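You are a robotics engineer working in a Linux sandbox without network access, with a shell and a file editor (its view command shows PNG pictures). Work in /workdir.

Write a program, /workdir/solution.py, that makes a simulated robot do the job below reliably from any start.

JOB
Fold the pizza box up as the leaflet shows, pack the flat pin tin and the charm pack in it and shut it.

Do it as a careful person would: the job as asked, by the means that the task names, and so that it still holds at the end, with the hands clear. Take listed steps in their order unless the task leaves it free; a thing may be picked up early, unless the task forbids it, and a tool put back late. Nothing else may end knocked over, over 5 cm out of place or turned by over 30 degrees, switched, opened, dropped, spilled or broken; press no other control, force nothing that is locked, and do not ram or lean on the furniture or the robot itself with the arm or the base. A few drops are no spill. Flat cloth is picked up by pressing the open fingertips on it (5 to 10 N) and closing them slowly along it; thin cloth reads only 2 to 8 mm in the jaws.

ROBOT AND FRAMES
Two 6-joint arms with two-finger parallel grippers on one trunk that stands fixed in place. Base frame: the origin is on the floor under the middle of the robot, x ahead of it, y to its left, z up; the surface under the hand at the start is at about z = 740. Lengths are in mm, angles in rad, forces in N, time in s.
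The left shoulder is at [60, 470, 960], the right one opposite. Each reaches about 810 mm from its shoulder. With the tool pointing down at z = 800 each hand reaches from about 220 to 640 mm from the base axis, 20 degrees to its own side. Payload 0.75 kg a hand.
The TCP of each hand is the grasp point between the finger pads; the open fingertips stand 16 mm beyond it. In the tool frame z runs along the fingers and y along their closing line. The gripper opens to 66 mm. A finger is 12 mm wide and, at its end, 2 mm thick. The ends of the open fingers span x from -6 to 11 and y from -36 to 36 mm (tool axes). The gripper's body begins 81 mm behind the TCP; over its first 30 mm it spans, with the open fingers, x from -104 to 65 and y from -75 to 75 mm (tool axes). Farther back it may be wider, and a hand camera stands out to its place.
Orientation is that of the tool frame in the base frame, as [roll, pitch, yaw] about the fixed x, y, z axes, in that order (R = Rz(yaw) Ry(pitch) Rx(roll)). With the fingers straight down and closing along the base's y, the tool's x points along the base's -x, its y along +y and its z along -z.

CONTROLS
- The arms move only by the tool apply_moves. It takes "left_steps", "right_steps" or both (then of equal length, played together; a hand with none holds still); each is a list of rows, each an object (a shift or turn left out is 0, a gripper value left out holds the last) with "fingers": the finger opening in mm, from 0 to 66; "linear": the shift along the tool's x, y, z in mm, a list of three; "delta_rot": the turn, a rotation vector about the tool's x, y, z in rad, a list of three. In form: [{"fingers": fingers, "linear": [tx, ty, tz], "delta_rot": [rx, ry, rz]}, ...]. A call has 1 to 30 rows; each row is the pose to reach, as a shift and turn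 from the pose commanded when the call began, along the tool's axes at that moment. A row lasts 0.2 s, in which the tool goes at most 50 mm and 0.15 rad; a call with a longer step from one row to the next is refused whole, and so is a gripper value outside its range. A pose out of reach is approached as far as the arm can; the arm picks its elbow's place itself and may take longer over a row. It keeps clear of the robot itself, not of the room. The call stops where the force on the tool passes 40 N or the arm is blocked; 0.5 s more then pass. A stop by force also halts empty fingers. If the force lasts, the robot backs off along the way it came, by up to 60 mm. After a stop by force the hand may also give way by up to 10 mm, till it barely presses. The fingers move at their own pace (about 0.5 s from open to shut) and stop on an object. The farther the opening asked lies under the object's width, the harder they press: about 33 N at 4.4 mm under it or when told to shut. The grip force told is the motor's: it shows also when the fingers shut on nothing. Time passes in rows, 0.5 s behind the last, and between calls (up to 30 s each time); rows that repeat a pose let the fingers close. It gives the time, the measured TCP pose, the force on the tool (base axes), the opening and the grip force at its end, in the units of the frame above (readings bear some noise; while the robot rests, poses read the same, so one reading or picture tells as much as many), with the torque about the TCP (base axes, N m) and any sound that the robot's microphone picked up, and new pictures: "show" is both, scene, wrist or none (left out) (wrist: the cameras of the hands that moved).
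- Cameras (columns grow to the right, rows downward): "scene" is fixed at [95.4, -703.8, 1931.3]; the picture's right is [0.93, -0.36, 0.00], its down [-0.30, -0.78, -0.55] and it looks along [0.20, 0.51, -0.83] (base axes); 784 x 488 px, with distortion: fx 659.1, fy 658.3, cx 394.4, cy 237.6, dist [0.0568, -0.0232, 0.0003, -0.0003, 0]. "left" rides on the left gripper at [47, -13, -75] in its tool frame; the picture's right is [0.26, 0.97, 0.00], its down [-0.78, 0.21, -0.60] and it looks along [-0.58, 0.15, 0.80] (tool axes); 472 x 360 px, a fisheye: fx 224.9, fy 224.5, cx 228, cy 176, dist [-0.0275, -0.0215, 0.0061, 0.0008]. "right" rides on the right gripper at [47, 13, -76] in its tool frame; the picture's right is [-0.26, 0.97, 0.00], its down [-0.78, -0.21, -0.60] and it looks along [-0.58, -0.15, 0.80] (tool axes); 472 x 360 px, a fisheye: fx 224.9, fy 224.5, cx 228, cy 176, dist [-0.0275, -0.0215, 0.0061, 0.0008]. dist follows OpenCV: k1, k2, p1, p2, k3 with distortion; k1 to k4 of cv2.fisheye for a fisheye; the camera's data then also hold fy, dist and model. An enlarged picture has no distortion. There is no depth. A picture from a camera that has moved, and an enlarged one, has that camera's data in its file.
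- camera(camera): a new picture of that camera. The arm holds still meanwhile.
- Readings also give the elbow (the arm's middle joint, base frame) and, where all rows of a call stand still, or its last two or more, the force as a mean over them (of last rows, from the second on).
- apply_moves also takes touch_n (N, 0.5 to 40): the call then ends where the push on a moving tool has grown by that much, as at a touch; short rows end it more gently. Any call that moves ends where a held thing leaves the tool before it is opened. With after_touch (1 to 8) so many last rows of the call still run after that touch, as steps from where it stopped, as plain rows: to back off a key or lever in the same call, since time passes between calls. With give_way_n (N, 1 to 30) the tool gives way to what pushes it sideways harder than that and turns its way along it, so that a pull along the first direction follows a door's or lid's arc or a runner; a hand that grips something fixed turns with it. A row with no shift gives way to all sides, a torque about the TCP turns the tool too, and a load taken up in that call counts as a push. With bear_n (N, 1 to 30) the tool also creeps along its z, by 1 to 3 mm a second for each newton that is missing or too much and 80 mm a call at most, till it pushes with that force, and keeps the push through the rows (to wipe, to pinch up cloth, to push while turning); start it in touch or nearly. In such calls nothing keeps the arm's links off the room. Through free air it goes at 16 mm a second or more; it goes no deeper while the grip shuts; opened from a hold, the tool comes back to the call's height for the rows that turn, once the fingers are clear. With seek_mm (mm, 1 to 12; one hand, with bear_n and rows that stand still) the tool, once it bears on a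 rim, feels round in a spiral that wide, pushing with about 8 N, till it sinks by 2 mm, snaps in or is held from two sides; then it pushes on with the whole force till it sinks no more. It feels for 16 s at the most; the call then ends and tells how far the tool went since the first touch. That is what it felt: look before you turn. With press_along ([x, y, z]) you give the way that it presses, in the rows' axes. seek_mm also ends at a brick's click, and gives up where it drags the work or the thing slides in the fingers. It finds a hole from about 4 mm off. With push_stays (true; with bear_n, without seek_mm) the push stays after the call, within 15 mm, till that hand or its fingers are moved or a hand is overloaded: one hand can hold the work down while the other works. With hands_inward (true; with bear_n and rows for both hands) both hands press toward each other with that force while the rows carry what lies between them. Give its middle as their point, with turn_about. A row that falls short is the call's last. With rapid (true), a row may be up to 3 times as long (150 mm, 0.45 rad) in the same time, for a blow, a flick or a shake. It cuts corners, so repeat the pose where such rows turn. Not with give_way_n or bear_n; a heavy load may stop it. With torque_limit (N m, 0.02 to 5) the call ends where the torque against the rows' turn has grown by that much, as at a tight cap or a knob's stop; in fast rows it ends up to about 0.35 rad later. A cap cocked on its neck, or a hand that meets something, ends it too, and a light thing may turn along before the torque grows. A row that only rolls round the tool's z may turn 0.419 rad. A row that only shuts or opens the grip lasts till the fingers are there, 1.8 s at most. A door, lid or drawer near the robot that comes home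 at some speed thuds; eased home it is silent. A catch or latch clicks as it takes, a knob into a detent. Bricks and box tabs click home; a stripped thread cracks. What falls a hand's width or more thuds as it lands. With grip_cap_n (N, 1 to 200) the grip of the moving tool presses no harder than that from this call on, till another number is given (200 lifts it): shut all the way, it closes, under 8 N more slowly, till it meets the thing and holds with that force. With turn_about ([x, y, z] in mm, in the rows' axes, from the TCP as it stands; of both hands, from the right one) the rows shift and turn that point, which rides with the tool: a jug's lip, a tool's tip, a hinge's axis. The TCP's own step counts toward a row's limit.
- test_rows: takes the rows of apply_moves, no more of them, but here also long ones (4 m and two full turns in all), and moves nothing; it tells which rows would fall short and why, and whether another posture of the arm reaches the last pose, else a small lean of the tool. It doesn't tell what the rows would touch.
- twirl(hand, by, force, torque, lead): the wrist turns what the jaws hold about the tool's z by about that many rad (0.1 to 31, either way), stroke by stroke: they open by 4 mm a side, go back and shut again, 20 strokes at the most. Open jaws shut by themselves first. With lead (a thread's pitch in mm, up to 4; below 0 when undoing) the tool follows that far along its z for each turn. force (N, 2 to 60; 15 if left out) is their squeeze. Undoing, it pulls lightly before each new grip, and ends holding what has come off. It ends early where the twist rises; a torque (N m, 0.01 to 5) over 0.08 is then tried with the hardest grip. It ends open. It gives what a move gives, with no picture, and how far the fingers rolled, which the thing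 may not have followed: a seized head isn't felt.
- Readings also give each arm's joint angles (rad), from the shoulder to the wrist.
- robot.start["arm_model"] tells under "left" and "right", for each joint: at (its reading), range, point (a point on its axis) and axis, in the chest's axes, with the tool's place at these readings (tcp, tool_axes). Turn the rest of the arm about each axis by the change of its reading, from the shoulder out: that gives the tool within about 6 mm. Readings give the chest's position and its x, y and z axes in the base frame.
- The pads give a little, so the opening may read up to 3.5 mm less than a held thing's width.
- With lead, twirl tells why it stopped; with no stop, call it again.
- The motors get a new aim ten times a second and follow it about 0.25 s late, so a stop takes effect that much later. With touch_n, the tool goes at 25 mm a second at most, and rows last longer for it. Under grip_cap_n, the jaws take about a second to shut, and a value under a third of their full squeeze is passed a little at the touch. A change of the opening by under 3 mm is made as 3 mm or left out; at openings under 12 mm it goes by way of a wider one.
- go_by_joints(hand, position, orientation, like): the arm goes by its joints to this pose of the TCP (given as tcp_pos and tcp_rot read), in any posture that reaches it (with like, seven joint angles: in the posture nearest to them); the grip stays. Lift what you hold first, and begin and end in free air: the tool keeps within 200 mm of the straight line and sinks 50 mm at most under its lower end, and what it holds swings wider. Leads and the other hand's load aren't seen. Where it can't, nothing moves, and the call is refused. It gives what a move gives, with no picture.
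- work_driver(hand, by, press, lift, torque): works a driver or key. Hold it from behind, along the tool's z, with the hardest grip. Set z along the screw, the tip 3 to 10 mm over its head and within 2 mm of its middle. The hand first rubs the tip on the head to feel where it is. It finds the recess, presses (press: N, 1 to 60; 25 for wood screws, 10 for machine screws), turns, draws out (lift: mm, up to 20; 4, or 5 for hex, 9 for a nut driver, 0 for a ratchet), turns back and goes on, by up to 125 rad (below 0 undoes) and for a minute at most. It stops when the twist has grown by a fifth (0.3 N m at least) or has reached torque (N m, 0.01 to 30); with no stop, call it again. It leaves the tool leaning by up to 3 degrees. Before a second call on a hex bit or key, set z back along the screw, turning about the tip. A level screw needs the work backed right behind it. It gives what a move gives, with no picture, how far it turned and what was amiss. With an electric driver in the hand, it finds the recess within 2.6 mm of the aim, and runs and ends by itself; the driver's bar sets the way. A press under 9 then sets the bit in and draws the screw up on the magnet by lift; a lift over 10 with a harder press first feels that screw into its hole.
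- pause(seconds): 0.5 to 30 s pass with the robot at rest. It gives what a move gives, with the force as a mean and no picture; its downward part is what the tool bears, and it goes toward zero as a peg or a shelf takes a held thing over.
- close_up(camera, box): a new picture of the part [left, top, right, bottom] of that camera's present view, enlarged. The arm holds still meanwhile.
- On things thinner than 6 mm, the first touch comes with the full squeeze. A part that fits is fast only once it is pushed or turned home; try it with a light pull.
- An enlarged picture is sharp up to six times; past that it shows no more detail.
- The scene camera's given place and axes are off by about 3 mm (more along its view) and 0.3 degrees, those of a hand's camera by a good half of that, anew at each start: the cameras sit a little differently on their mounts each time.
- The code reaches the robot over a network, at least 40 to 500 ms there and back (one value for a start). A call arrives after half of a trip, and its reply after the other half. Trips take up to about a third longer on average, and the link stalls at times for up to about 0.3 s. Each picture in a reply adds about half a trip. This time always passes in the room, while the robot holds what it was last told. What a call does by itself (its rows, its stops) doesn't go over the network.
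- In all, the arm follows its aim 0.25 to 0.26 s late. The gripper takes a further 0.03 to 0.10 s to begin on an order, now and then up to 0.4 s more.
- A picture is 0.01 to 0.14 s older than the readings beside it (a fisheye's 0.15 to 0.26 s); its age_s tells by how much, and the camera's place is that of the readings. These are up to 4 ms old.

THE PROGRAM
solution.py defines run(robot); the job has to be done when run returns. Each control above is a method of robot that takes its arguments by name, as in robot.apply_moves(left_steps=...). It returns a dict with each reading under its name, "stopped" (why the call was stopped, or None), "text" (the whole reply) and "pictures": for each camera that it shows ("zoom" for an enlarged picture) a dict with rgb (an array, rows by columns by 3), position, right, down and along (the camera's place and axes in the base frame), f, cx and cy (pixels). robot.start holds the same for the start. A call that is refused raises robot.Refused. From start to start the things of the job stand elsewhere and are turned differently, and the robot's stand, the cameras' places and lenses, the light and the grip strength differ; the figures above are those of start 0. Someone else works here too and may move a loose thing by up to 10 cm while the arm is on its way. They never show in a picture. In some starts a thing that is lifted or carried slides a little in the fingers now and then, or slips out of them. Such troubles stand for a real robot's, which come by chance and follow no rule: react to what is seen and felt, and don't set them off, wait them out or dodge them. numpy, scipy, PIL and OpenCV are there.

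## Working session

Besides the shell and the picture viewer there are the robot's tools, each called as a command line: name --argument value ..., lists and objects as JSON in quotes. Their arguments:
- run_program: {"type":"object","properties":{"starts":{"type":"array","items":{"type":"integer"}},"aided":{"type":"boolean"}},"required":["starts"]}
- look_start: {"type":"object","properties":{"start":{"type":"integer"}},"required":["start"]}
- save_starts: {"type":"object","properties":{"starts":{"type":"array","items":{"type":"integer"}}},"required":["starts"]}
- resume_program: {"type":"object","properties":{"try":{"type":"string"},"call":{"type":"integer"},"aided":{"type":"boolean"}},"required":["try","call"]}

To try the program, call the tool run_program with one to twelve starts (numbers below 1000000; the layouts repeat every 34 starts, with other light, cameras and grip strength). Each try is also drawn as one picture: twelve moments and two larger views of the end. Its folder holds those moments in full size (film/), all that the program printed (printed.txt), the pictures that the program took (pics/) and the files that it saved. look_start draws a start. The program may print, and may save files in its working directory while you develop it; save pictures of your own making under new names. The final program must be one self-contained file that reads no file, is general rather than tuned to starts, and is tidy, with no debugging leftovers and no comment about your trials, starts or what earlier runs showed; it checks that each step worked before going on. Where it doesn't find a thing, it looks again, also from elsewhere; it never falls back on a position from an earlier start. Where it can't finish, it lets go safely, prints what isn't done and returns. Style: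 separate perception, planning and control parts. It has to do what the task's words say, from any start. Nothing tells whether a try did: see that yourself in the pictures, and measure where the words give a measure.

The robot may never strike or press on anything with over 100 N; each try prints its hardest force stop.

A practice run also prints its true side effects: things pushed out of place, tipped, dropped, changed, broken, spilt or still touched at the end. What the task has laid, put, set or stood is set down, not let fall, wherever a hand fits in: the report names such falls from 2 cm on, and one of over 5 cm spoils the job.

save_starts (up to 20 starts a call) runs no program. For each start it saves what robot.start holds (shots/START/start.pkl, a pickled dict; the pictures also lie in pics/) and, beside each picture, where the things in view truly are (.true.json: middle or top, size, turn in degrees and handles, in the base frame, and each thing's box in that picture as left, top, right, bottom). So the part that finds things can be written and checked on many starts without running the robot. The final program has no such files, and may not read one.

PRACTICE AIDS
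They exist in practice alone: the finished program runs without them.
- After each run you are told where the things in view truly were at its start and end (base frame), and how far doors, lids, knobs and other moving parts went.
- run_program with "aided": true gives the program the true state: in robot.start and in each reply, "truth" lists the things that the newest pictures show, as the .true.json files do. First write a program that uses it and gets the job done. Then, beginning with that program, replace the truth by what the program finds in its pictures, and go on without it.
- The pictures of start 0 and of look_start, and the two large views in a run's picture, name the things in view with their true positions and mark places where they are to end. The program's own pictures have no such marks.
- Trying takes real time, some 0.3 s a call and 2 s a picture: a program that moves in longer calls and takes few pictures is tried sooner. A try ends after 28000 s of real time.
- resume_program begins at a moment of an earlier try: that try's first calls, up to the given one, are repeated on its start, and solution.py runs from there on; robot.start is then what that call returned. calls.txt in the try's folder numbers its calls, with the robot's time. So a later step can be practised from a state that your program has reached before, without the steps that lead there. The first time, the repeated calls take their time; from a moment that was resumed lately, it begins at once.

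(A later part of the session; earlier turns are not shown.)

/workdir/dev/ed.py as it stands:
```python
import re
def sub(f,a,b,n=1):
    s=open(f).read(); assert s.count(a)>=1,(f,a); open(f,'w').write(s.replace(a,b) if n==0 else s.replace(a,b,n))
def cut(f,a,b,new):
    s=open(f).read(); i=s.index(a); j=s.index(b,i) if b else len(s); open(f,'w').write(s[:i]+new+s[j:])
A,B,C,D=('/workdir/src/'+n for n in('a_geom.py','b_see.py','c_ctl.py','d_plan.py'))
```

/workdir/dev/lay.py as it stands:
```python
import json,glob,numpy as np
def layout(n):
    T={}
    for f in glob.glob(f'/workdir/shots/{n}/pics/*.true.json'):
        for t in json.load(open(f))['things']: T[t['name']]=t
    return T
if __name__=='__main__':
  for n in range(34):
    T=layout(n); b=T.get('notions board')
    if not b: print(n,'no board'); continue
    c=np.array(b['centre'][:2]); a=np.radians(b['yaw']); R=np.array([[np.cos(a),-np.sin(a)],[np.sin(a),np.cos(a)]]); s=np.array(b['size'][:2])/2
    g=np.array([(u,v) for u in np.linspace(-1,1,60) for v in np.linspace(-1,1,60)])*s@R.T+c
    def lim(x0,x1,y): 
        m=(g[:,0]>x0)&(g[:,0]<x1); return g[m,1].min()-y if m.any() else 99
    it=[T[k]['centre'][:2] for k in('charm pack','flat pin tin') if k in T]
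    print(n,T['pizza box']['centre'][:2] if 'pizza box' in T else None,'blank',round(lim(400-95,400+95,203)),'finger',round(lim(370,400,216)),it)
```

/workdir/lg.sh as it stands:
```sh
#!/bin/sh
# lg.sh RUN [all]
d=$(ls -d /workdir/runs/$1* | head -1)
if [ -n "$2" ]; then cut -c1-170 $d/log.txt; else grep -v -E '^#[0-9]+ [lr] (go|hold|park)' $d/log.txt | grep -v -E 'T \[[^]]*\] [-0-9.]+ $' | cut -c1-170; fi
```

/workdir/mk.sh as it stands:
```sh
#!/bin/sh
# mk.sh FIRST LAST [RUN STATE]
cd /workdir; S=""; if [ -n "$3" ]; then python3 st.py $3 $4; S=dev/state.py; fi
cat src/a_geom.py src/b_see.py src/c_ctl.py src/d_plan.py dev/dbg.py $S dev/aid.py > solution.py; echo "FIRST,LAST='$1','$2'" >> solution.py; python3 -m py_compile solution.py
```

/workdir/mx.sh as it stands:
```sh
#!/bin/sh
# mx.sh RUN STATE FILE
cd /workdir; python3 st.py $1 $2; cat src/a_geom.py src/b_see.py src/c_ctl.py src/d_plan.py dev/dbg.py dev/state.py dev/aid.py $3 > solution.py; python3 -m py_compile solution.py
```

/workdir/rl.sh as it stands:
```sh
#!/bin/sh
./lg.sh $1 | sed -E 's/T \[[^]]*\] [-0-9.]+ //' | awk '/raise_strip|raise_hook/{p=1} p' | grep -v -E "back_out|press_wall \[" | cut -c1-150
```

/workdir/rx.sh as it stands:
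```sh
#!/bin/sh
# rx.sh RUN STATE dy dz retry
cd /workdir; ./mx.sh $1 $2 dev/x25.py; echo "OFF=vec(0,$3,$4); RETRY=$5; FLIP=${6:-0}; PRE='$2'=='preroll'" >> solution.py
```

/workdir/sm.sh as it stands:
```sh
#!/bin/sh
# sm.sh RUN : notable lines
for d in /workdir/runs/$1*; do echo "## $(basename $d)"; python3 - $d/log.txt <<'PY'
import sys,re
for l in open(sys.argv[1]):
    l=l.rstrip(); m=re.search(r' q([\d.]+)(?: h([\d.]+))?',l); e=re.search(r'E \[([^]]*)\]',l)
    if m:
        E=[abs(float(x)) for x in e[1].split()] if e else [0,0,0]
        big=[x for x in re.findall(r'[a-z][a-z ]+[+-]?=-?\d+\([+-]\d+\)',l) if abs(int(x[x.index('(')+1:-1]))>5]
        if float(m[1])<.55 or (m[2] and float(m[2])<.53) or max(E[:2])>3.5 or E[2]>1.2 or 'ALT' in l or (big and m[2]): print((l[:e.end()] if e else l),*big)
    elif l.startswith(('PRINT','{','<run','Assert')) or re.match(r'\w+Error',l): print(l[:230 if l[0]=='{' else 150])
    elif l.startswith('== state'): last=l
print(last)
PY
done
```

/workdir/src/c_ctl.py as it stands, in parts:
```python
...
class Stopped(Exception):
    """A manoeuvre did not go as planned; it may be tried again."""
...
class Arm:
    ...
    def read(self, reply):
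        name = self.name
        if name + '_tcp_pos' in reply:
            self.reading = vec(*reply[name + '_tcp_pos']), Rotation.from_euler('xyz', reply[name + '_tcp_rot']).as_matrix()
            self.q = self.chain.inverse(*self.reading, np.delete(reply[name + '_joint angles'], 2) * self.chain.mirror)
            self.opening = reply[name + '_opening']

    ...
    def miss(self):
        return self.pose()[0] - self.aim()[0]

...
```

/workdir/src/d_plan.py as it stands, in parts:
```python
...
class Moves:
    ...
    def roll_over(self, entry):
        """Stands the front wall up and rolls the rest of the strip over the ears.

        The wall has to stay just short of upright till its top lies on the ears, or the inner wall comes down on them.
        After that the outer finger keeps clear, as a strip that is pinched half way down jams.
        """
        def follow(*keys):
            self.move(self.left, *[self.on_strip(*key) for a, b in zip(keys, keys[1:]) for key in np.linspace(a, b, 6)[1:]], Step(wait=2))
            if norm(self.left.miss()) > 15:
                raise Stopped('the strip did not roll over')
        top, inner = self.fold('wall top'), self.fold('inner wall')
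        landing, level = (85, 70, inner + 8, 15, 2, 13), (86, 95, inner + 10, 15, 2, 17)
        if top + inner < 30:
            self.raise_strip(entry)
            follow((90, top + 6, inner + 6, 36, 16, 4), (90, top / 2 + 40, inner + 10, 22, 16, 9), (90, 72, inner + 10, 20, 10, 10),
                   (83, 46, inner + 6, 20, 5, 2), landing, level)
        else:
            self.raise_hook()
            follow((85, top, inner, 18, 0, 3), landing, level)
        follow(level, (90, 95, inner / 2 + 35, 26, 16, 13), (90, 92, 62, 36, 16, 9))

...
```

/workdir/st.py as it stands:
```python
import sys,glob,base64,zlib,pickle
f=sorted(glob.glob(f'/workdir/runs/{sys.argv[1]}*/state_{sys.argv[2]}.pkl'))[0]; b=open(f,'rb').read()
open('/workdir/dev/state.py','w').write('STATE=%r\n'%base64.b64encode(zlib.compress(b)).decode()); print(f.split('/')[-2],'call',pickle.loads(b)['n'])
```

```bash
cd /workdir && ./rl.sh 115; grep flip runs/115*/log.txt
```

```text
  #186 S0 raise_strip l n240 q0.70 E [-1.1 -1.3 -0. ] side-=85(+1) side+=91(+0) front ear-=86(-2) front ear+=89(-2) back ear-=89(-1) back ear+=88(-0)
#188 l raise_strip [-10.  89.  93.] err [1.5 1.  0.1] F [-9. 11.  4.] o 22.6
      [90.5, 8.0, 6.6, 90.2, 90.0, 85.3, 90.7]
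#192 l follow [-10.  68.  58.] err [1.1 0.7 0.7] F [-5.  9.  8.] o 42.9
      [88.1, 73.1, 12.1, 93.2, 89.8, 86.4, 90.7]
#196 l follow [-10.  83.  72.] err [-0.6  2.9 -4.2] F [ 10. -11.  -4.] o 23.8
      [85.7, 51.1, 3.3, 89.2, 89.8, 87.3, 90.7]
#200 l follow [-10.  78.  60.] err [ 0.5 -0.6  4.3] F [-8. 12. 13.] o 23.8
      [90.5, 57.0, 3.5, 91.4, 90.0, 87.3, 90.7]
#204 l follow [-10.  75.  50.] err [ 0.6  1.5 -4.2] F [-7.  9. 13.] o 27.7
      [89.0, 97.9, 14.2, 89.8, 89.8, 90.0, 90.7]
#208 l follow [-10.  65.  35.] err [0.5 0.4 2. ] F [-5. 12.  8.] o 45.2
      [90.5, 98.5, 22.3, 90.0, 90.0, 90.1, 90.7]
#212 l follow [-10.  68.  19.] err [-0.2 -4.   3.7] F [ 1. -6.  7.] o 42.5
      [90.5, 98.4, 39.8, 90.0, 90.0, 90.1, 90.7]
#217 l latch [-10.  98.  17.] err [ 0.6 -2.1  1.2] F [  7. -16.  -2.] o 8.6
#219 l latch [-10. 131.  77.] err [2.3 1.7 0.3] F [ 0.  2. -6.] o 65.5
  #222 S1 latch l n410 q0.73 h0.95 E [-0.1 -0.2 -0.8] side-=90(-1) front ear-=90(-5) front wall=90(-1) wall top=78(+1) inner wall=102(-1)
  #225 S2 press_wall l n299 q0.69 E [-1.4  0.9 -0.8] 
  !#226  | heard: click, click
  #229 S3 press_wall l n329 q0.73 h0.98 E [-1.   1.9 -0.3] wall top=95(-5) inner wall=84(+6)
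== state fold_front at call 229 clock 383.9
flip [-1.1  0.7  1.2 -2.7 -1.   1.8]
#232 l run [-10. 131.  77.] err [ 1.9 -1.2  1.3] F [-0. -3.  4.] o 65.5
unflip [-0.6  0.3  1.8 -0.3  0.9  1. ]
flip [-1.1  0.7  1.2 -2.7 -1.   1.8]
unflip [-0.6  0.3  1.8 -0.3  0.9  1. ]
```

```bash
cd /workdir && ./rx.sh 114 preroll 4 0 0 0
```

```text
114_start12 call 183
```

resume_program --try "114_start12" --call 183 --aided true

```text
start 12: the program ran to its end; ended at 385 s after 46 calls; force stops 0; side effects: none; picture: runs/116_start12/film.png
truly, at the start (base frame, mm): pizza box middle [390.0, -40.0, 741.0], turned 180.0 degrees; flat pin tin middle [295.0, 274.0, 756.0], turned -19.0 degrees; pizza box inside top [390.0, -42.0, 743.0], turned 180.0 degrees; charm pack middle [319.0, 365.0, 756.0], turned -10.0 degrees; notions board middle [307.0, 320.0, 744.0], turned -15.0 degrees; pizza box right side middle [274.0, -40.0, 741.0], turned to 0.0 degrees (shut 90.0, open 0.0); pizza box back wall middle [390.0, -162.0, 741.0], turned to -0.0 degrees (shut 90.0, open 0.0); pizza box right back ear middle [274.0, -161.0, 741.0], turned to 0.0 degrees (shut 90.0, open 0.0); pizza box front wall middle [390.0, 81.0, 741.0], turned to -0.0 degrees (shut 90.0, open 0.0); pizza box inner wall middle [390.0, 136.0, 741.0], turned to 0.0 degrees (shut 90.0, open 0.0); pizza box left side middle [506.0, -40.0, 741.0], turned to 0.0 degrees (shut 90.0, open 0.0); pizza box right front ear middle [274.0, 82.0, 741.0], turned to -0.0 degrees (shut 90.0, open 0.0); pizza box wall top middle [390.0, 109.0, 741.0], turned to -0.0 degrees (shut 90.0, open 0.0); pizza box left back ear middle [506.0, -161.0, 741.0], turned to 0.0 degrees (shut 90.0, open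 0.0); pizza box left front ear middle [506.0, 82.0, 741.0], turned to -0.0 degrees (shut 90.0, open 0.0); pizza box lid middle [390.0, -278.0, 741.0], turned to 0.0 degrees (shut 90.0, open 0.0)
truly, at the end (base frame, mm): pizza box middle [400.0, -99.0, 741.0], turned 179.0 degrees; flat pin tin middle [295.0, 274.0, 756.0], turned -19.0 degrees; pizza box inside top [400.0, -101.0, 743.0], turned 179.0 degrees; charm pack middle [319.0, 365.0, 756.0], turned -10.0 degrees; pizza box wall top middle [401.0, -6.0, 790.0], turned to 93.0 degrees (shut 90.0, open 0.0); pizza box inner wall middle [401.0, -10.0, 766.0], turned to 86.2 degrees (shut 90.0, open 0.0); pizza box front wall middle [401.0, -2.0, 766.0], turned to 89.4 degrees (shut 90.0, open 0.0); pizza box left side middle [491.0, -100.0, 766.0], turned to 90.8 degrees (shut 90.0, open 0.0); pizza box right side middle [309.0, -98.0, 766.0], turned to 90.6 degrees (shut 90.0, open 0.0); pizza box lid middle [397.0, -336.0, 742.0], turned to -0.7 degrees (shut 90.0, open 0.0); pizza box right lid wing middle [291.0, -339.0, 742.0], turned to 1.4 degrees (shut 90.0, open 0.0); pizza box lid flap middle [396.0, -448.0, 742.0], turned to 0.2 degrees (shut 90.0, open 0.0); pizza box left lid wing middle [504.0, -341.0, 742.0], turned to 1.3 degrees (shut 90.0, open 0.0); pizza box left back ear middle [463.0, -194.0, 766.0], turned to 87.8 degrees (shut 90.0, open 0.0); pizza box back wall middle [399.0, -220.0, 742.0], turned to 0.6 degrees (shut 90.0, open 0.0); pizza box right back ear middle [335.0, -192.0, 766.0], turned to 88.5 degrees (shut 90.0, open 0.0)
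truly, parts that move: pizza box right side turns from 90 (shut) to 0 (open) degrees: 0 at the start, 0 to 90.6 on the way, 90.6 at the end; pizza box back wall turns from 90 (shut) to 0 (open) degrees: -0 at the start, -0 to 0.7 on the way, 0.6 at the end; pizza box right back ear turns from 90 (shut) to 0 (open) degrees: 0 at the start, 0 to 89 on the way, 88.5 at the end; pizza box front wall turns from 90 (shut) to 0 (open) degrees: -0 at the start, -0 to 90.6 on the way, 89.4 at the end; pizza box inner wall turns from 90 (shut) to 0 (open) degrees: 0 at the start, 0 to 109.8 on the way, 86.2 at the end; pizza box left side turns from 90 (shut) to 0 (open) degrees: 0 at the start, 0 to 90.8 on the way, 90.8 at the end; pizza box right front ear turns from 90 (shut) to 0 (open) degrees: -0 at the start, -0 to 93.8 on the way, 89.6 at the end; pizza box wall top turns from 90 (shut) to 0 (open) degrees: -0 at the start, -0 to 98.8 on the way, 93 at the end
```

```bash
cd /workdir && ./rl.sh 116
```

```text
  #186 S0 raise_strip l n245 q0.64 E [-1.  -1.4 -0. ] side-=85(+1) side+=91(+0) front ear-=86(-2) front ear+=89(-2) back ear-=89(-1) back ear+=88(-0)
#188 l raise_strip [-10.  97.  93.] err [2.2 0.8 0.4] F [-7. 11.  4.] o 22.6
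      [86.7, 7.4, 6.5, 89.1, 89.5, 85.3, 90.7]
#192 l follow [-10.  76.  58.] err [ 2.2 -0.6  5.1] F [-4.  4. 10.] o 43.3
      [90.3, 56.8, 12.1, 93.8, 89.8, 85.4, 90.7]
#196 l follow [-10.  91.  72.] err [ 0.9  2.5 -2.5] F [10. -8. -4.] o 23.4
      [82.7, 41.5, 3.7, 88.6, 89.8, 85.6, 90.7]
#200 l follow [-10.  86.  60.] err [ 1.3  1.2 -0.6] F [-9. 10.  9.] o 26.5
      [90.5, 55.1, 3.9, 93.5, 90.1, 85.7, 90.7]
#204 l follow [-10.  83.  50.] err [ 1.2  0.1 -0.7] F [-4.  7. 15.] o 26.9
      [90.6, 98.1, 7.9, 93.3, 90.4, 90.6, 90.7]
#208 l follow [-10.  73.  35.] err [ 1.5 -1.2  6. ] F [-2.  4. 10.] o 45.6
      [90.6, 98.8, 20.8, 93.3, 90.2, 90.6, 90.7]
#212 l follow [-10.  76.  19.] err [-0.2 -5.2  5.3] F [ 2. -6.  7.] o 42.9
      [90.5, 98.6, 46.3, 90.0, 90.0, 90.6, 90.7]
#217 l latch [-10.  98.  17.] err [ 0.5 -1.8  0.5] F [  4. -13.  -1.] o 8.6
#219 l latch [-10. 131.  77.] err [2.2 1.2 0.3] F [-0.  2. -6.] o 65.5
  #222 S1 latch l n411 q0.73 h0.92 E [ 1.1 -0.  -0.7] side-=91(-1) front ear-=90(-5) front wall=90(-1) wall top=78(+1) inner wall=102(-1)
  #225 S2 press_wall l n294 q0.72 E [-0.5  1.1 -0.8] 
  !#226  | heard: click, click
  #229 S3 press_wall l n331 q0.70 h0.99 E [-0.1  1.4 -0.4] wall top=93(-3) inner wall=86(+4)
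== state fold_front at call 229 clock 384.4
```

```bash
cd /workdir && python3 - <<'E'
exec(open('dev/ed.py').read())
sub(D,'''        follow(level, (90, 95''','''        if self.left.miss()[2] > 4:
            raise Stopped('the top of the front wall did not come down on the ears')
        follow(level, (90, 95''')
E
./mk.sh calibrate finish && python3 dev/dry.py
```

```text
{'rows': 2551.0, ('sweep', 'right'): 0.73, ('stand_back', 'left'): 0.72, ('sweep', 'left'): 0.73}
{('take_wall', 'right'): 0.21, ('tip_base', 'right'): 0.16, ('turn_ear', 'right'): 0.12, ('lower_lid', 'left'): 0.2}
```

run_program --starts '[15,17,19,20,21,23]' --aided true

```text
start 15: the program ran to its end; ended at 670 s after 333 calls; force stops 0; side effects: none; picture: runs/117_start15/film.png
truly, at the start (base frame, mm): pizza box middle [390.0, -90.0, 741.0], turned 180.0 degrees; flat pin tin middle [503.0, 258.0, 756.0], turned 107.0 degrees; pizza box inside top [390.0, -92.0, 743.0], turned 180.0 degrees; charm pack middle [415.0, 224.0, 756.0], turned 116.0 degrees; pizza box right side middle [274.0, -90.0, 741.0], turned to 0.0 degrees (shut 90.0, open 0.0); pizza box right front ear middle [274.0, 32.0, 741.0], turned to -0.0 degrees (shut 90.0, open 0.0); pizza box right back ear middle [274.0, -211.0, 741.0], turned to 0.0 degrees (shut 90.0, open 0.0); pizza box front wall middle [390.0, 31.0, 741.0], turned to -0.0 degrees (shut 90.0, open 0.0); pizza box wall top middle [390.0, 59.0, 741.0], turned to -0.0 degrees (shut 90.0, open 0.0); pizza box back wall middle [390.0, -212.0, 741.0], turned to -0.0 degrees (shut 90.0, open 0.0); pizza box inner wall middle [390.0, 86.0, 741.0], turned to 0.0 degrees (shut 90.0, open 0.0); pizza box left side middle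 [506.0, -90.0, 741.0], turned to 0.0 degrees (shut 90.0, open 0.0); pizza box left front ear middle [506.0, 32.0, 741.0], turned to -0.0 degrees (shut 90.0, open 0.0); pizza box right lid wing middle [284.0, -331.0, 741.0], turned to 0.0 degrees (shut 90.0, open 0.0); pizza box left back ear middle [506.0, -211.0, 741.0], turned to 0.0 degrees (shut 90.0, open 0.0); pizza box lid middle [390.0, -328.0, 741.0], turned to 0.0 degrees (shut 90.0, open 0.0)
truly, at the end (base frame, mm): notions board middle [459.0, 241.0, 744.0], turned 111.0 degrees; pizza box wall top middle [406.0, 53.0, 790.0], turned to 93.9 degrees (shut 90.0, open 0.0); pizza box front wall middle [405.0, 56.0, 766.0], turned to 89.4 degrees (shut 90.0, open 0.0); pizza box inner wall middle [406.0, 49.0, 766.0], turned to 85.3 degrees (shut 90.0, open 0.0); pizza box lid middle [408.0, -48.0, 788.0], turned to 93.9 degrees (shut 90.0, open 0.0); pizza box right side middle [316.0, -42.0, 766.0], turned to 89.7 degrees (shut 90.0, open 0.0); pizza box right lid wing middle [320.0, -46.0, 769.0], turned to 89.7 degrees (shut 90.0, open 0.0); pizza box back wall middle [409.0, -138.0, 766.0], turned to 87.5 degrees (shut 90.0, open 0.0); pizza box left side middle [499.0, -39.0, 766.0], turned to 90.6 degrees (shut 90.0, open 0.0); pizza box leaflet middle [702.0, -168.0, 873.0], turned -98.0 degrees
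truly, parts that move: pizza box right side turns from 90 (shut) to 0 (open) degrees: 0 at the start, 0 to 150.3 on the way, 89.7 at the end; pizza box right front ear turns from 90 (shut) to 0 (open) degrees: -0 at the start, -32.2 to 163.1 on the way, 89.6 at the end; pizza box right back ear turns from 90 (shut) to 0 (open) degrees: 0 at the start, -32.5 to 162.8 on the way, 89.4 at the end; pizza box front wall turns from 90 (shut) to 0 (open) degrees: -0 at the start, -0 to 90.5 on the way, 89.4 at the end; pizza box wall top turns from 90 (shut) to 0 (open) degrees: -0 at the start, -0 to 95.9 on the way, 93.9 at the end; pizza box back wall turns from 90 (shut) to 0 (open) degrees: -0 at the start, -0 to 90.5 on the way, 87.5 at the end; pizza box inner wall turns from 90 (shut) to 0 (open) degrees: 0 at the start, 0 to 109.5 on the way, 85.3 at the end; pizza box left side turns from 90 (shut) to 0 (open) degrees: 0 at the start, 0 to 152.3 on the way, 90.6 at the end

start 17: the program ran to its end; ended at 684 s after 345 calls; force stops 0; side effects: none; picture: runs/117_start17/film.png
truly, at the start (base frame, mm): pizza box middle [390.0, -90.0, 741.0], turned -180.0 degrees; flat pin tin middle [416.0, 234.0, 756.0], turned 15.0 degrees; pizza box inside top [390.0, -92.0, 743.0], turned -180.0 degrees; charm pack middle [386.0, 323.0, 756.0], turned 24.0 degrees; pizza box right side middle [274.0, -90.0, 741.0], turned to 0.0 degrees (shut 90.0, open 0.0); notions board middle [401.0, 278.0, 744.0], turned 19.0 degrees; pizza box back wall middle [390.0, -212.0, 741.0], turned to -0.0 degrees (shut 90.0, open 0.0); pizza box right back ear middle [274.0, -211.0, 741.0], turned to 0.0 degrees (shut 90.0, open 0.0); pizza box inner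 wall middle [390.0, 86.0, 741.0], turned to 0.0 degrees (shut 90.0, open 0.0); pizza box front wall middle [390.0, 31.0, 741.0], turned to -0.0 degrees (shut 90.0, open 0.0); pizza box right front ear middle [274.0, 32.0, 741.0], turned to -0.0 degrees (shut 90.0, open 0.0); pizza box wall top middle [390.0, 59.0, 741.0], turned to -0.0 degrees (shut 90.0, open 0.0); pizza box left side middle [506.0, -90.0, 741.0], turned to 0.0 degrees (shut 90.0, open 0.0); pizza box left back ear middle [506.0, -211.0, 741.0], turned to 0.0 degrees (shut 90.0, open 0.0); pizza box left front ear middle [506.0, 32.0, 741.0], turned to -0.0 degrees (shut 90.0, open 0.0); pizza box lid middle [390.0, -328.0, 741.0], turned to 0.0 degrees (shut 90.0, open 0.0)
truly, at the end (base frame, mm): notions board middle [401.0, 278.0, 744.0], turned 19.0 degrees; pizza box wall top middle [404.0, 58.0, 791.0], turned to 88.5 degrees (shut 90.0, open 0.0); pizza box front wall middle [404.0, 62.0, 766.0], turned to 89.4 degrees (shut 90.0, open 0.0); pizza box inner wall middle [404.0, 55.0, 767.0], turned to 90.6 degrees (shut 90.0, open 0.0); pizza box lid flap middle [404.0, 50.0, 767.0], turned to 86.1 degrees (shut 90.0, open 0.0); pizza box lid middle [404.0, -42.0, 789.0], turned to 93.6 degrees (shut 90.0, open 0.0); pizza box right side middle [312.0, -35.0, 766.0], turned to 89.4 degrees (shut 90.0, open 0.0); pizza box right lid wing middle [318.0, -39.0, 769.0], turned to 91.8 degrees (shut 90.0, open 0.0); pizza box back wall middle [404.0, -133.0, 766.0], turned to 87.5 degrees (shut 90.0, open 0.0); pizza box left side middle [496.0, -35.0, 766.0], turned to 89.9 degrees (shut 90.0, open 0.0); pizza box leaflet middle [700.0, -59.0, 873.0], turned -72.0 degrees
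truly, parts that move: pizza box right side turns from 90 (shut) to 0 (open) degrees: 0 at the start, -0.2 to 151.1 on the way, 89.4 at the end; pizza box back wall turns from 90 (shut) to 0 (open) degrees: -0 at the start, -0.1 to 90.5 on the way, 87.5 at the end; pizza box right back ear turns from 90 (shut) to 0 (open) degrees: 0 at the start, -35.1 to 162.4 on the way, 89.5 at the end; pizza box inner wall turns from 90 (shut) to 0 (open) degrees: 0 at the start, 0 to 110.5 on the way, 90.6 at the end; pizza box front wall turns from 90 (shut) to 0 (open) degrees: -0 at the start, -0 to 90.5 on the way, 89.4 at the end; pizza box right front ear turns from 90 (shut) to 0 (open) degrees: -0 at the start, -34.8 to 164.5 on the way, 89.6 at the end; pizza box wall top turns from 90 (shut) to 0 (open) degrees: -0 at the start, -0.1 to 97.6 on the way, 88.5 at the end; pizza box left side turns from 90 (shut) to 0 (open) degrees: 0 at the start, 0 to 151.9 on the way, 89.9 at the end

start 19: the program ran to its end; ended at 798 s after 343 calls; force stops 0; side effects: none; picture: runs/117_start19/film.png
truly, at the start (base frame, mm): pizza box middle [440.0, -140.0, 741.0], turned 180.0 degrees; flat pin tin middle [403.0, 229.0, 756.0], turned -120.0 degrees; pizza box inside top [440.0, -142.0, 743.0], turned 180.0 degrees; charm pack middle [487.0, 188.0, 756.0], turned -111.0 degrees; pizza box right side middle [324.0, -140.0, 741.0], turned to 0.0 degrees (shut 90.0, open 0.0); pizza box right front ear middle [324.0, -18.0, 741.0], turned to -0.0 degrees (shut 90.0, open 0.0); notions board middle [445.0, 209.0, 744.0], turned -116.0 degrees; pizza box right back ear middle [324.0, -261.0, 741.0], turned to 0.0 degrees (shut 90.0, open 0.0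); pizza box front wall middle [440.0, -19.0, 741.0], turned to -0.0 degrees (shut 90.0, open 0.0); pizza box back wall middle [440.0, -262.0, 741.0], turned to -0.0 degrees (shut 90.0, open 0.0); pizza box wall top middle [440.0, 9.0, 741.0], turned to -0.0 degrees (shut 90.0, open 0.0); pizza box inner wall middle [440.0, 36.0, 741.0], turned to 0.0 degrees (shut 90.0, open 0.0); pizza box left side middle [556.0, -140.0, 741.0], turned to 0.0 degrees (shut 90.0, open 0.0); pizza box left front ear middle [556.0, -18.0, 741.0], turned to -0.0 degrees (shut 90.0, open 0.0); pizza box right lid wing middle [334.0, -381.0, 741.0], turned to 0.0 degrees (shut 90.0, open 0.0); pizza box left back ear middle [556.0, -261.0, 741.0], turned to 0.0 degrees (shut 90.0, open 0.0)
truly, at the end (base frame, mm): notions board middle [446.0, 208.0, 744.0], turned -116.0 degrees; pizza box wall top middle [406.0, 49.0, 790.0], turned to 93.9 degrees (shut 90.0, open 0.0); pizza box front wall middle [406.0, 53.0, 766.0], turned to 89.4 degrees (shut 90.0, open 0.0); pizza box inner wall middle [406.0, 46.0, 766.0], turned to 85.2 degrees (shut 90.0, open 0.0); pizza box lid flap middle [406.0, 41.0, 768.0], turned to 86.4 degrees (shut 90.0, open 0.0); pizza box lid middle [407.0, -51.0, 789.0], turned to 93.3 degrees (shut 90.0, open 0.0); pizza box right side middle [315.0, -45.0, 766.0], turned to 89.7 degrees (shut 90.0, open 0.0); pizza box right lid wing middle [321.0, -49.0, 770.0], turned to 93.0 degrees (shut 90.0, open 0.0); pizza box back wall middle [407.0, -142.0, 766.0], turned to 87.5 degrees (shut 90.0, open 0.0); pizza box left side middle [498.0, -44.0, 766.0], turned to 90.9 degrees (shut 90.0, open 0.0)
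truly, parts that move: pizza box right side turns from 90 (shut) to 0 (open) degrees: 0 at the start, 0 to 149.8 on the way, 89.7 at the end; pizza box right front ear turns from 90 (shut) to 0 (open) degrees: -0 at the start, -30.9 to 160.5 on the way, 89.6 at the end; pizza box right back ear turns from 90 (shut) to 0 (open) degrees: 0 at the start, -31.2 to 162.5 on the way, 89.4 at the end; pizza box front wall turns from 90 (shut) to 0 (open) degrees: -0 at the start, -0 to 90.5 on the way, 89.4 at the end; pizza box back wall turns from 90 (shut) to 0 (open) degrees: -0 at the start, -0 to 90.5 on the way, 87.5 at the end; pizza box wall top turns from 90 (shut) to 0 (open) degrees: -0 at the start, -0 to 98.4 on the way, 93.9 at the end; pizza box inner wall turns from 90 (shut) to 0 (open) degrees: 0 at the start, 0 to 109.3 on the way, 85.2 at the end; pizza box left side turns from 90 (shut) to 0 (open) degrees: 0 at the start, 0 to 152.9 on the way, 90.9 at the end

start 20: the program ran to its end; ended at 1191 s after 497 calls; force stops 2, the hardest at 40 N; side effects: none; picture: runs/117_start20/film.png
truly, at the start (base frame, mm): pizza box middle [440.0, -140.0, 741.0], turned 180.0 degrees; flat pin tin middle [329.0, 186.0, 756.0], turned -75.0 degrees; pizza box inside top [440.0, -142.0, 743.0], turned 180.0 degrees; charm pack middle [417.0, 217.0, 756.0], turned -66.0 degrees; pizza box right side middle [324.0, -140.0, 741.0], turned to 0.0 degrees (shut 90.0, open 0.0); pizza box back wall middle [440.0, -262.0, 741.0], turned to -0.0 degrees (shut 90.0, open 0.0); pizza box front wall middle [440.0, -19.0, 741.0], turned to -0.0 degrees (shut 90.0, open 0.0); pizza box right back ear middle [324.0, -261.0, 741.0], turned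 to 0.0 degrees (shut 90.0, open 0.0); pizza box right front ear middle [324.0, -18.0, 741.0], turned to -0.0 degrees (shut 90.0, open 0.0); notions board middle [373.0, 201.0, 744.0], turned -71.0 degrees; pizza box wall top middle [440.0, 9.0, 741.0], turned to -0.0 degrees (shut 90.0, open 0.0); pizza box left side middle [556.0, -140.0, 741.0], turned to 0.0 degrees (shut 90.0, open 0.0); pizza box inner wall middle [440.0, 36.0, 741.0], turned to 0.0 degrees (shut 90.0, open 0.0); pizza box left back ear middle [556.0, -261.0, 741.0], turned to 0.0 degrees (shut 90.0, open 0.0); pizza box left front ear middle [556.0, -18.0, 741.0], turned to -0.0 degrees (shut 90.0, open 0.0); pizza box lid middle [440.0, -378.0, 741.0], turned to 0.0 degrees (shut 90.0, open 0.0)
truly, at the end (base frame, mm): notions board middle [374.0, 201.0, 744.0], turned -71.0 degrees; pizza box wall top middle [407.0, 52.0, 790.0], turned to 94.5 degrees (shut 90.0, open 0.0); pizza box front wall middle [407.0, 55.0, 766.0], turned to 89.5 degrees (shut 90.0, open 0.0); pizza box inner wall middle [407.0, 48.0, 766.0], turned to 84.6 degrees (shut 90.0, open 0.0); pizza box lid middle [403.0, -48.0, 787.0], turned to 94.3 degrees (shut 90.0, open 0.0); pizza box right side middle [311.0, -38.0, 766.0], turned to 89.8 degrees (shut 90.0, open 0.0); pizza box left side middle [494.0, -45.0, 766.0], turned to 91.4 degrees (shut 90.0, open 0.0); pizza box back wall middle [399.0, -139.0, 766.0], turned to 87.6 degrees (shut 90.0, open 0.0)
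truly, parts that move: pizza box right side turns from 90 (shut) to 0 (open) degrees: 0 at the start, 0 to 151.6 on the way, 89.8 at the end; pizza box back wall turns from 90 (shut) to 0 (open) degrees: -0 at the start, -0 to 90.5 on the way, 87.6 at the end; pizza box front wall turns from 90 (shut) to 0 (open) degrees: -0 at the start, -0 to 91.4 on the way, 89.5 at the end; pizza box right back ear turns from 90 (shut) to 0 (open) degrees: 0 at the start, -37.5 to 164.2 on the way, 89.4 at the end; pizza box right front ear turns from 90 (shut) to 0 (open) degrees: -0 at the start, -37.1 to 163.9 on the way, 89.6 at the end; pizza box wall top turns from 90 (shut) to 0 (open) degrees: -0 at the start, -0 to 98.1 on the way, 94.5 at the end; pizza box left side turns from 90 (shut) to 0 (open) degrees: 0 at the start, 0 to 153.4 on the way, 91.4 at the end; pizza box inner wall turns from 90 (shut) to 0 (open) degrees: 0 at the start, -10.5 to 108.5 on the way, 84.6 at the end
Trying again to fold the front wall and latch it: the strip did not roll over
Trying again to fold the front wall and latch it: stopped in row 13 (left hand): the force on the tool passed 
Trying again to fold the front wall and latch it: the strip did not roll over
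Trying again to fold the front wall and latch it: the strip did not roll over
Trying again to lift the lid: stopped in row 6 (right hand): the force on the tool passed its limit at 40 N (t

start 21: the program ran to its end; ended at 732 s after 345 calls; force stops 0; side effects: none; picture: runs/117_start21/film.png
truly, at the start (base frame, mm): pizza box middle [390.0, -140.0, 741.0], turned 180.0 degrees; flat pin tin middle [457.0, 183.0, 756.0], turned -13.0 degrees; pizza box inside top [390.0, -142.0, 743.0], turned 180.0 degrees; charm pack middle [472.0, 276.0, 756.0], turned -4.0 degrees; pizza box right side middle [274.0, -140.0, 741.0], turned to 0.0 degrees (shut 90.0, open 0.0); pizza box front wall middle [390.0, -19.0, 741.0], turned to -0.0 degrees (shut 90.0, open 0.0); pizza box right front ear middle [274.0, -18.0, 741.0], turned to -0.0 degrees (shut 90.0, open 0.0); pizza box wall top middle [390.0, 9.0, 741.0], turned to -0.0 degrees (shut 90.0, open 0.0); pizza box back wall middle [390.0, -262.0, 741.0], turned to -0.0 degrees (shut 90.0, open 0.0); pizza box right back ear middle [274.0, -261.0, 741.0], turned to 0.0 degrees (shut 90.0, open 0.0); pizza box inner wall middle [390.0, 36.0, 741.0], turned to 0.0 degrees (shut 90.0, open 0.0); pizza box left side middle [506.0, -140.0, 741.0], turned to 0.0 degrees (shut 90.0, open 0.0); notions board middle [464.0, 229.0, 744.0], turned -9.0 degrees; pizza box left front ear middle [506.0, -18.0, 741.0], turned to -0.0 degrees (shut 90.0, open 0.0); pizza box left back ear middle [506.0, -261.0, 741.0], turned to 0.0 degrees (shut 90.0, open 0.0); pizza box lid middle [390.0, -378.0, 741.0], turned to 0.0 degrees (shut 90.0, open 0.0)
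truly, at the end (base frame, mm): notions board middle [464.0, 230.0, 744.0], turned -9.0 degrees; pizza box wall top middle [404.0, 58.0, 790.0], turned to 93.9 degrees (shut 90.0, open 0.0); pizza box front wall middle [404.0, 62.0, 766.0], turned to 89.4 degrees (shut 90.0, open 0.0); pizza box inner wall middle [404.0, 55.0, 766.0], turned to 85.3 degrees (shut 90.0, open 0.0); pizza box lid middle [405.0, -42.0, 789.0], turned to 93.7 degrees (shut 90.0, open 0.0); pizza box right side middle [313.0, -36.0, 766.0], turned to 89.7 degrees (shut 90.0, open 0.0); pizza box right lid wing middle [318.0, -40.0, 769.0], turned to 89.4 degrees (shut 90.0, open 0.0); pizza box back wall middle [406.0, -133.0, 766.0], turned to 87.5 degrees (shut 90.0, open 0.0); pizza box left side middle [496.0, -34.0, 766.0], turned to 90.1 degrees (shut 90.0, open 0.0)
truly, parts that move: pizza box right side turns from 90 (shut) to 0 (open) degrees: 0 at the start, 0 to 150.1 on the way, 89.7 at the end; pizza box front wall turns from 90 (shut) to 0 (open) degrees: -0 at the start, -0 to 90.6 on the way, 89.4 at the end; pizza box right front ear turns from 90 (shut) to 0 (open) degrees: -0 at the start, -31.7 to 162.7 on the way, 89.6 at the end; pizza box wall top turns from 90 (shut) to 0 (open) degrees: -0 at the start, -0 to 98.4 on the way, 93.9 at the end; pizza box back wall turns from 90 (shut) to 0 (open) degrees: -0 at the start, -0.6 to 90.5 on the way, 87.5 at the end; pizza box right back ear turns from 90 (shut) to 0 (open) degrees: 0 at the start, -32.1 to 163.4 on the way, 89.4 at the end; pizza box inner wall turns from 90 (shut) to 0 (open) degrees: 0 at the start, 0 to 110.3 on the way, 85.3 at the end; pizza box left side turns from 90 (shut) to 0 (open) degrees: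 0 at the start, 0 to 152.9 on the way, 90.1 at the end

start 23: the program ran to its end; ended at 903 s after 367 calls; force stops 1, the hardest at 40 N; side effects: none; picture: runs/117_start23/film.png
truly, at the start (base frame, mm): pizza box middle [440.0, -40.0, 741.0], turned -180.0 degrees; flat pin tin middle [344.0, 293.0, 756.0], turned -42.0 degrees; pizza box inside top [440.0, -42.0, 743.0], turned -180.0 degrees; charm pack middle [401.0, 367.0, 756.0], turned -33.0 degrees; pizza box right side middle [324.0, -40.0, 741.0], turned to 0.0 degrees (shut 90.0, open 0.0); pizza box right back ear middle [324.0, -161.0, 741.0], turned to 0.0 degrees (shut 90.0, open 0.0); pizza box back wall middle [440.0, -162.0, 741.0], turned to -0.0 degrees (shut 90.0, open 0.0); notions board middle [372.0, 330.0, 744.0], turned -38.0 degrees; pizza box right front ear middle [324.0, 82.0, 741.0], turned to -0.0 degrees (shut 90.0, open 0.0); pizza box front wall middle [440.0, 81.0, 741.0], turned to -0.0 degrees (shut 90.0, open 0.0); pizza box right lid wing middle [334.0, -281.0, 741.0], turned to 0.0 degrees (shut 90.0, open 0.0); pizza box wall top middle [440.0, 109.0, 741.0], turned to -0.0 degrees (shut 90.0, open 0.0); pizza box left side middle [556.0, -40.0, 741.0], turned to 0.0 degrees (shut 90.0, open 0.0); pizza box lid middle [440.0, -278.0, 741.0], turned to 0.0 degrees (shut 90.0, open 0.0); pizza box left back ear middle [556.0, -161.0, 741.0], turned to 0.0 degrees (shut 90.0, open 0.0); pizza box inner wall middle [440.0, 136.0, 741.0], turned to 0.0 degrees (shut 90.0, open 0.0)
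truly, at the end (base frame, mm): notions board middle [374.0, 329.0, 744.0], turned -38.0 degrees; pizza box wall top middle [405.0, 50.0, 790.0], turned to 93.8 degrees (shut 90.0, open 0.0); pizza box front wall middle [405.0, 54.0, 766.0], turned to 89.4 degrees (shut 90.0, open 0.0); pizza box inner wall middle [405.0, 47.0, 766.0], turned to 85.4 degrees (shut 90.0, open 0.0); pizza box lid flap middle [405.0, 42.0, 769.0], turned to 86.6 degrees (shut 90.0, open 0.0); pizza box lid middle [405.0, -50.0, 790.0], turned to 93.0 degrees (shut 90.0, open 0.0); pizza box right side middle [314.0, -43.0, 766.0], turned to 89.7 degrees (shut 90.0, open 0.0); pizza box right lid wing middle [319.0, -47.0, 770.0], turned to 92.6 degrees (shut 90.0, open 0.0); pizza box back wall middle [405.0, -141.0, 766.0], turned to 87.5 degrees (shut 90.0, open 0.0); pizza box left side middle [496.0, -43.0, 766.0], turned to 91.2 degrees (shut 90.0, open 0.0)
truly, parts that move: pizza box right side turns from 90 (shut) to 0 (open) degrees: 0 at the start, -0.3 to 152.8 on the way, 89.7 at the end; pizza box right back ear turns from 90 (shut) to 0 (open) degrees: 0 at the start, -43.6 to 163.3 on the way, 90 at the end; pizza box back wall turns from 90 (shut) to 0 (open) degrees: -0 at the start, -0 to 90.5 on the way, 87.5 at the end; pizza box right front ear turns from 90 (shut) to 0 (open) degrees: -0 at the start, -43.2 to 164 on the way, 89.6 at the end; pizza box front wall turns from 90 (shut) to 0 (open) degrees: -0 at the start, -0 to 90.5 on the way, 89.4 at the end; pizza box right lid wing turns from 90 (shut) to 0 (open) degrees: 0 at the start, 0 to 169.9 on the way, 92.6 at the end; pizza box wall top turns from 90 (shut) to 0 (open) degrees: -0 at the start, -0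 to 98 on the way, 93.8 at the end; pizza box left side turns from 90 (shut) to 0 (open) degrees: 0 at the start, 0 to 153.3 on the way, 91.2 at the end
Trying again to pack the charm pack: stopped in row 12 (left hand): the force on the tool passed its limit at
```

```bash
cd /workdir && ./sm.sh 117
```

```text
## 117_start15
  #10 S1 calibrate l n364 q0.80 T [390. -91.] -0.0 E [-0.7  3.7  0.2]
  #69 S14 sweep r n244 q0.61 h0.60 T [ 394. -104.] -2.9 E [ 1.4  0.7 -0. ] front ear+=-21(+8)
  #83 S17 crease_near l n228 q0.84 h0.87 T [ 393. -105.] -3.4 E [ 1.1 -0.   0.1] front ear+=-21(+9)
  #100 S20 sweep r n246 q0.70 h0.90 T [ 398. -104.] -1.6 E [ 0.6  0.5 -0.1] front ear+=-21(+6)
  #109 S22 turn_ear r n334 q0.73 h0.75 T [ 398. -104.] -1.7 E [ 0.4  0.3 -0.5] front ear+=-21(+6)
  #118 S24 turn_ear r n337 q0.72 h0.88 T [ 398. -104.] -1.5 E [ 0.5  0.5 -0.6] front ear+=-21(+6)
  #185 S38 latch l n412 q0.71 h0.96 T [395. -99.] 0.1 E [ 0.4 -0.2 -0.4] front ear-=90(-6)
  #264 S54 raise_lid r n330 q0.50 T [407. -41.] 0.7 E [ 0.2 -2.9  0.3]
{'side-': 90, 'side+': 91, 'front ear-': 90, 'front ear+': 90, 'back ear-': 89, 'back ear+': 88, 'front wall': 89, 'wall top': 90, 'inner wall': 90, 'back wall': 89, 'lid': 93, 'wing-': 92, 'wing+': 96, 'flap': 87}
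== state finish at call 333 clock 669.9
## 117_start17
  #69 S14 sweep r n252 q0.72 h0.71 T [ 397. -102.] -3.2 E [2.  1.9 0.1] front ear+=-20(+7)
  #83 S17 crease_near l n225 q0.80 h0.67 T [ 397. -104.] -3.2 E [2.  1.1 0. ] front ear+=-20(+7)
  #100 S20 sweep r n253 q0.74 h0.93 T [ 403. -105.] -1.0 E [ 0.7  1.5 -0.2] back ear-=-18(+6)
  #187 S38 latch l n408 q0.65 h0.79 T [ 400. -123.] -0.3 E [ 0.8  3.5 -0.4] front ear-=90(-6)
  #221 S46 lift_edge r n162 q0.64 T [405. -45.] 0.2 E [-1.   4.7  0.3]
  #269 S54 sweep r n467 q0.73 h0.52 T [405. -45.] 0.9 E [0.4 0.8 0.3]
{'side-': 90, 'side+': 90, 'front ear-': 90, 'front ear+': 90, 'back ear-': 88, 'back ear+': 88, 'front wall': 89, 'wall top': 90, 'inner wall': 90, 'back wall': 90, 'lid': 92, 'wing-': 94, 'wing+': 96, 'flap': 87}
== state finish at call 345 clock 684.2
## 117_start19
  #7 S0 calibrate l n361 q0.81 T [ 440. -141.] -0.0 E [ 2.6  4.1 -0.7]
  #10 S1 calibrate l n364 q0.90 T [ 440. -141.] -0.0 E [2.6 4.7 0.1]
  #13 S2 calibrate l n245 q0.81 T [ 440. -141.] 0.0 E [ 2.8  4.5 -0.2]
  #68 S14 sweep r n258 q0.72 h0.66 T [ 404. -111.] -1.5 E [2.  3.7 0. ] front ear+=-25(+13) back ear+=-26(+14)
  #82 S17 crease_near l n226 q0.83 h0.73 T [ 405. -113.] -1.5 E [-0.  -0.   0.3] front ear+=-25(+13) back ear+=-26(+14)
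  #99 S20 sweep r n259 q0.62 h0.93 T [ 411. -113.] 0.3 E [-1.1  1.3 -0. ] front ear+=-25(+12) back ear+=-26(+13)
  #108 S22 turn_ear r n334 q0.69 h0.54 T [ 411. -113.] 0.1 E [-0.5  0.5 -0. ] front ear+=-25(+12)
  #117 S24 turn_ear r n338 q0.69 h0.58 ALT T [ 411. -113.] 0.1 E [-0.7  1.  -0.1] front ear+=-25(+12)
  #120 S25 turn_ear r n389 q0.74 h0.73 T [ 411. -113.] 0.3 E [1.5 0.6 0.2] front ear+=-25(+12)
  #195 S41 latch l n396 q0.68 h0.85 T [ 405. -112.] 1.1 E [ 0.5  0.2 -0.1] front ear-=90(-7)
  #219 S47 lift_edge r n154 q0.52 T [411. -51.] 0.1 E [-3.1  3.   0.2]
  #274 S57 raise_lid r n349 q0.61 T [411. -48.] -0.8 E [-5.9  4.9  0.5]
{'side-': 90, 'side+': 91, 'front ear-': 90, 'front ear+': 90, 'back ear-': 90, 'back ear+': 88, 'front wall': 89, 'wall top': 90, 'inner wall': 90, 'back wall': 88, 'lid': 93, 'wing-': 95, 'wing+': 97, 'flap': 87}
== state finish at call 343 clock 796.8
## 117_start20
  #7 S0 calibrate l n355 q0.79 T [ 440. -141.] -0.0 E [-0.6 -3.9  0.3]
  #71 S15 sweep r n242 q0.72 h0.53 T [ 408. -108.] -3.6 E [ 1.3  2.6 -0.1] front ear+=-27(+15) back ear+=-28(+15)
  #85 S18 crease_near l n223 q0.80 h0.56 T [ 407. -112.] -4.2 E [-0.1  2.5  0.1] side+=84(+6) front ear+=-27(+14) back ear+=-28(+14)
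  #102 S21 sweep r n246 q0.68 h0.91 T [ 412. -112.] -3.1 E [-0.2  1.5 -0.1] front ear-=-21(+9) front ear+=-27(+14) back ear-=-21(+9) back ear+=-28(+14)
  #111 S23 turn_ear r n333 q0.69 h0.58 T [ 412. -112.] -3.2 E [ 0.2  1.  -0.4] front ear-=-21(+9) front ear+=-27(+14) back ear-=-21(+7)
  #120 S25 turn_ear r n342 q0.70 h0.62 ALT T [ 412. -112.] -3.0 E [-0.   0.9 -0.7] front ear-=-21(+8) front ear+=-27(+13)
  #123 S26 turn_ear r n386 q0.70 h0.68 T [ 412. -112.] -3.0 E [ 1.9  1.7 -0.1] front ear-=-21(+7) front ear+=-27(+14)
  #137 S29 turn_ear l n269 q0.73 h0.73 T [ 414. -112.] -3.0 E [-0.1  0.1  0.1] front ear-=-21(+6)
PRINT Trying again to fold the front wall and latch it: the strip did not roll over
  #201 S43 take_stock l n365 q0.77 h0.92 ALT T [ 402. -106.] -0.7 E [-0.   4.5 -0. ] front wall=51(-6) wall top=38(+6) inner wall=1(+12)
  #203 S44 take_stock r n537 q0.71 h0.69 T [ 402. -106.] -0.7 E [ 1.   4.1 -0.1] inner wall=1(+11)
PRINT Trying again to fold the front wall and latch it: stopped in row 13 (left hand): the force on the tool passed its limit at 40 N (the readings ar
  #220 S47 take_stock l n361 q0.76 h0.93 T [ 405. -110.] -0.6 E [ 0.5  4.4 -0. ] front wall=52(-6) inner wall=-1(+11)
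  #222 S48 take_stock r n555 q0.69 h0.67 T [ 405. -110.] -0.6 E [ 1.1  3.  -0.1] front wall=52(-6) inner wall=-1(+11)
PRINT Trying again to fold the front wall and latch it: the strip did not roll over
  #240 S51 take_stock l n382 q0.78 h0.94 T [ 408. -110.] -0.9 E [-0.2  3.3 -0.2] front wall=51(-6) wall top=22(+10)
  #242 S52 take_stock r n552 q0.73 h0.69 T [ 408. -110.] -0.9 E [ 0.7  2.9 -0.1] front wall=51(-6) wall top=22(+10)
PRINT Trying again to fold the front wall and latch it: the strip did not roll over
  #257 S55 take_stock l n324 q0.68 h0.77 T [ 409. -110.] -0.8 E [ 0.6  0.8 -0.4] front wall=51(-8) wall top=17(+12)
  #259 S56 take_stock r n506 q0.75 h0.61 T [ 409. -110.] -0.8 E [ 1.2  3.3 -0. ] front wall=51(-8) wall top=17(+12)
  #283 S61 press_wall l n316 q0.77 h1.00 T [ 406. -113.] 0.2 E [-0.1  2.7 -0. ] inner wall=84(+6)
  #300 S65 lift_edge r n128 q0.56 T [409. -46.] -0.2 E [1.7 5.  1.2]
  #325 S70 lift_edge r n126 q0.60 T [406. -43.] 0.3 E [-1.9  5.4  0.5]
  #350 S75 lift_edge r n139 q0.53 T [405. -43.] -0.0 E [-1.8  5.7  0.5]
PRINT Trying again to lift the lid: stopped in row 6 (right hand): the force on the tool passed its limit at 40 N (the readings are from after the sto
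  #369 S79 lift_edge r n151 q0.58 T [405. -44.] -0.0 E [-1.4  5.2  0.5]
  #417 S87 sweep r n442 q0.68 h0.79 ALT T [403. -45.] -1.4 E [0.2 1.3 0.7] wing-=95(-6)
  #427 S90 raise_lid r n317 q0.52 T [403. -42.] -1.7 E [-3.5  7.4  0. ]
{'side-': 90, 'side+': 91, 'front ear-': 90, 'front ear+': 90, 'back ear-': 91, 'back ear+': 89, 'front wall': 90, 'wall top': 90, 'inner wall': 90, 'back wall': 89, 'lid': 93, 'wing-': 97, 'wing+': 97, 'flap': 87}
== state finish at call 497 clock 1188.9
## 117_start21
  #7 S0 calibrate l n371 q0.80 T [ 390. -141.] 0.0 E [ 4.4 -0.9  0.2]
  #10 S1 calibrate l n362 q0.86 T [ 390. -141.] 0.0 E [ 4.2 -0.3  0.3]
  #13 S2 calibrate l n266 q0.83 T [ 390. -141.] 0.0 E [ 3.8 -0.6 -0.1]
  #20 S4 calibrate r n335 q0.82 T [ 390. -141.] 0.0 E [ 2.5 -3.8 -0.2]
  #23 S5 calibrate r n207 q0.78 T [ 390. -141.] 0.0 E [ 2.6 -3.6  0. ]
  #37 S9 hold r n160 q0.48 T [ 399. -110.] 1.0 E [ 1.6  1.  -0.2]
  #69 S14 sweep r n250 q0.56 h0.64 T [ 391. -110.] -1.9 E [ 2.4  3.5 -0.1] front ear+=-23(+11) back ear+=-24(+11)
  #73 S15 hold l n199 q0.85 T [ 391. -111.] -2.0 E [ 1.3  3.8 -0. ]
  #83 S17 crease_near l n214 q0.84 h0.77 T [ 390. -110.] -2.5 E [ 1.3  0.8 -0.1] side+=85(+6) front ear+=-23(+11) back ear+=-24(+11)
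  #87 S18 take_wall r n182 q0.45 T [ 390. -110.] -2.5 E [ 1.3  0.9 -0.1] side+=85(+6) front ear+=-23(+11) back ear+=-24(+11)
  #92 S19 tow r n249 q0.61 T [ 397. -104.] 0.3 E [2.8 4.3 0.2] front ear+=-23(+11) back ear+=-24(+8)
  #109 S22 sweep r n256 q0.61 h0.91 T [ 402. -104.] 2.1 E [ 1.4  2.1 -0.3] front ear+=-23(+9)
  #118 S24 turn_ear r n333 q0.62 h0.54 T [ 402. -104.] 2.0 E [ 1.   1.8 -0.6] front ear+=-23(+9)
  #127 S26 turn_ear r n337 q0.64 h0.67 T [ 402. -104.] 2.0 E [ 1.9  1.7 -0.5] front ear+=-23(+8)
  #167 S35 lift l n263 q0.75 h0.52 T [ 403. -104.] 2.3 E [ 1.2  0.9 -0.2]
  #194 S40 latch l n417 q0.69 h0.89 T [ 405. -103.] 4.1 E [ 1.2  0.3 -0.4] front ear-=90(-6)
  #226 S47 lift r n443 q0.62 h0.51 T [402. -46.] 0.6 E [ 3.1  1.6 -0.6]
  #272 S56 hold l n282 q0.85 T [403. -46.] 1.2 E [ 1.1  3.7 -0.4]
  #276 S57 raise_lid r n370 q0.58 T [403. -42.] 1.1 E [ 1.9 17.8  0.9]
{'side-': 90, 'side+': 90, 'front ear-': 90, 'front ear+': 90, 'back ear-': 90, 'back ear+': 90, 'front wall': 89, 'wall top': 90, 'inner wall': 90, 'back wall': 90, 'lid': 92, 'wing-': 93, 'wing+': 95, 'flap': 87}
== state finish at call 345 clock 731.0
## 117_start23
  #77 S17 sweep r n267 q0.66 h0.63 T [ 401. -101.] -4.4 E [0.6 2.4 0.2] front ear+=-26(+14) back ear+=-27(+15)
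  #91 S20 crease_near l n224 q0.71 h0.77 T [ 401. -103.] -3.8 E [-0.  -0.   0.4] side+=84(+8) front ear+=-26(+14) back ear+=-27(+15)
  #109 S23 sweep r n248 q0.65 h0.89 T [ 408. -102.] -1.7 E [-1.4  0.2  0.2] front ear-=-24(+12) front ear+=-26(+14) back ear-=-24(+12) back ear+=-27(+14)
  #118 S25 turn_ear r n335 q0.66 h0.58 T [ 408. -103.] -1.9 E [-1.  -0.3  0.1] front ear-=-24(+12) front ear+=-26(+14) back ear-=-24(+9)
  #127 S27 turn_ear r n337 q0.66 h0.83 T [ 408. -102.] -1.9 E [-0.2 -0.2  0.4] front ear-=-24(+10) front ear+=-26(+14)
  #167 S36 lift l n278 q0.73 h0.43 T [ 409. -103.] -1.5 E [-0.7 -0.8  0.2]
PRINT Trying again to pack the charm pack: stopped in row 12 (left hand): the force on the tool passed its limit at 40 N (the readings are from after 
  #338 S71 lower_lid l n203 q0.67 h0.50 T [405. -43.] 0.0 E [-1.1 -1.4  0.3]
{'side-': 90, 'side+': 91, 'front ear-': 90, 'front ear+': 90, 'back ear-': 91, 'back ear+': 90, 'front wall': 89, 'wall top': 90, 'inner wall': 90, 'back wall': 89, 'lid': 93, 'wing-': 95, 'wing+': 96, 'flap': 87}
== state finish at call 367 clock 901.0
```

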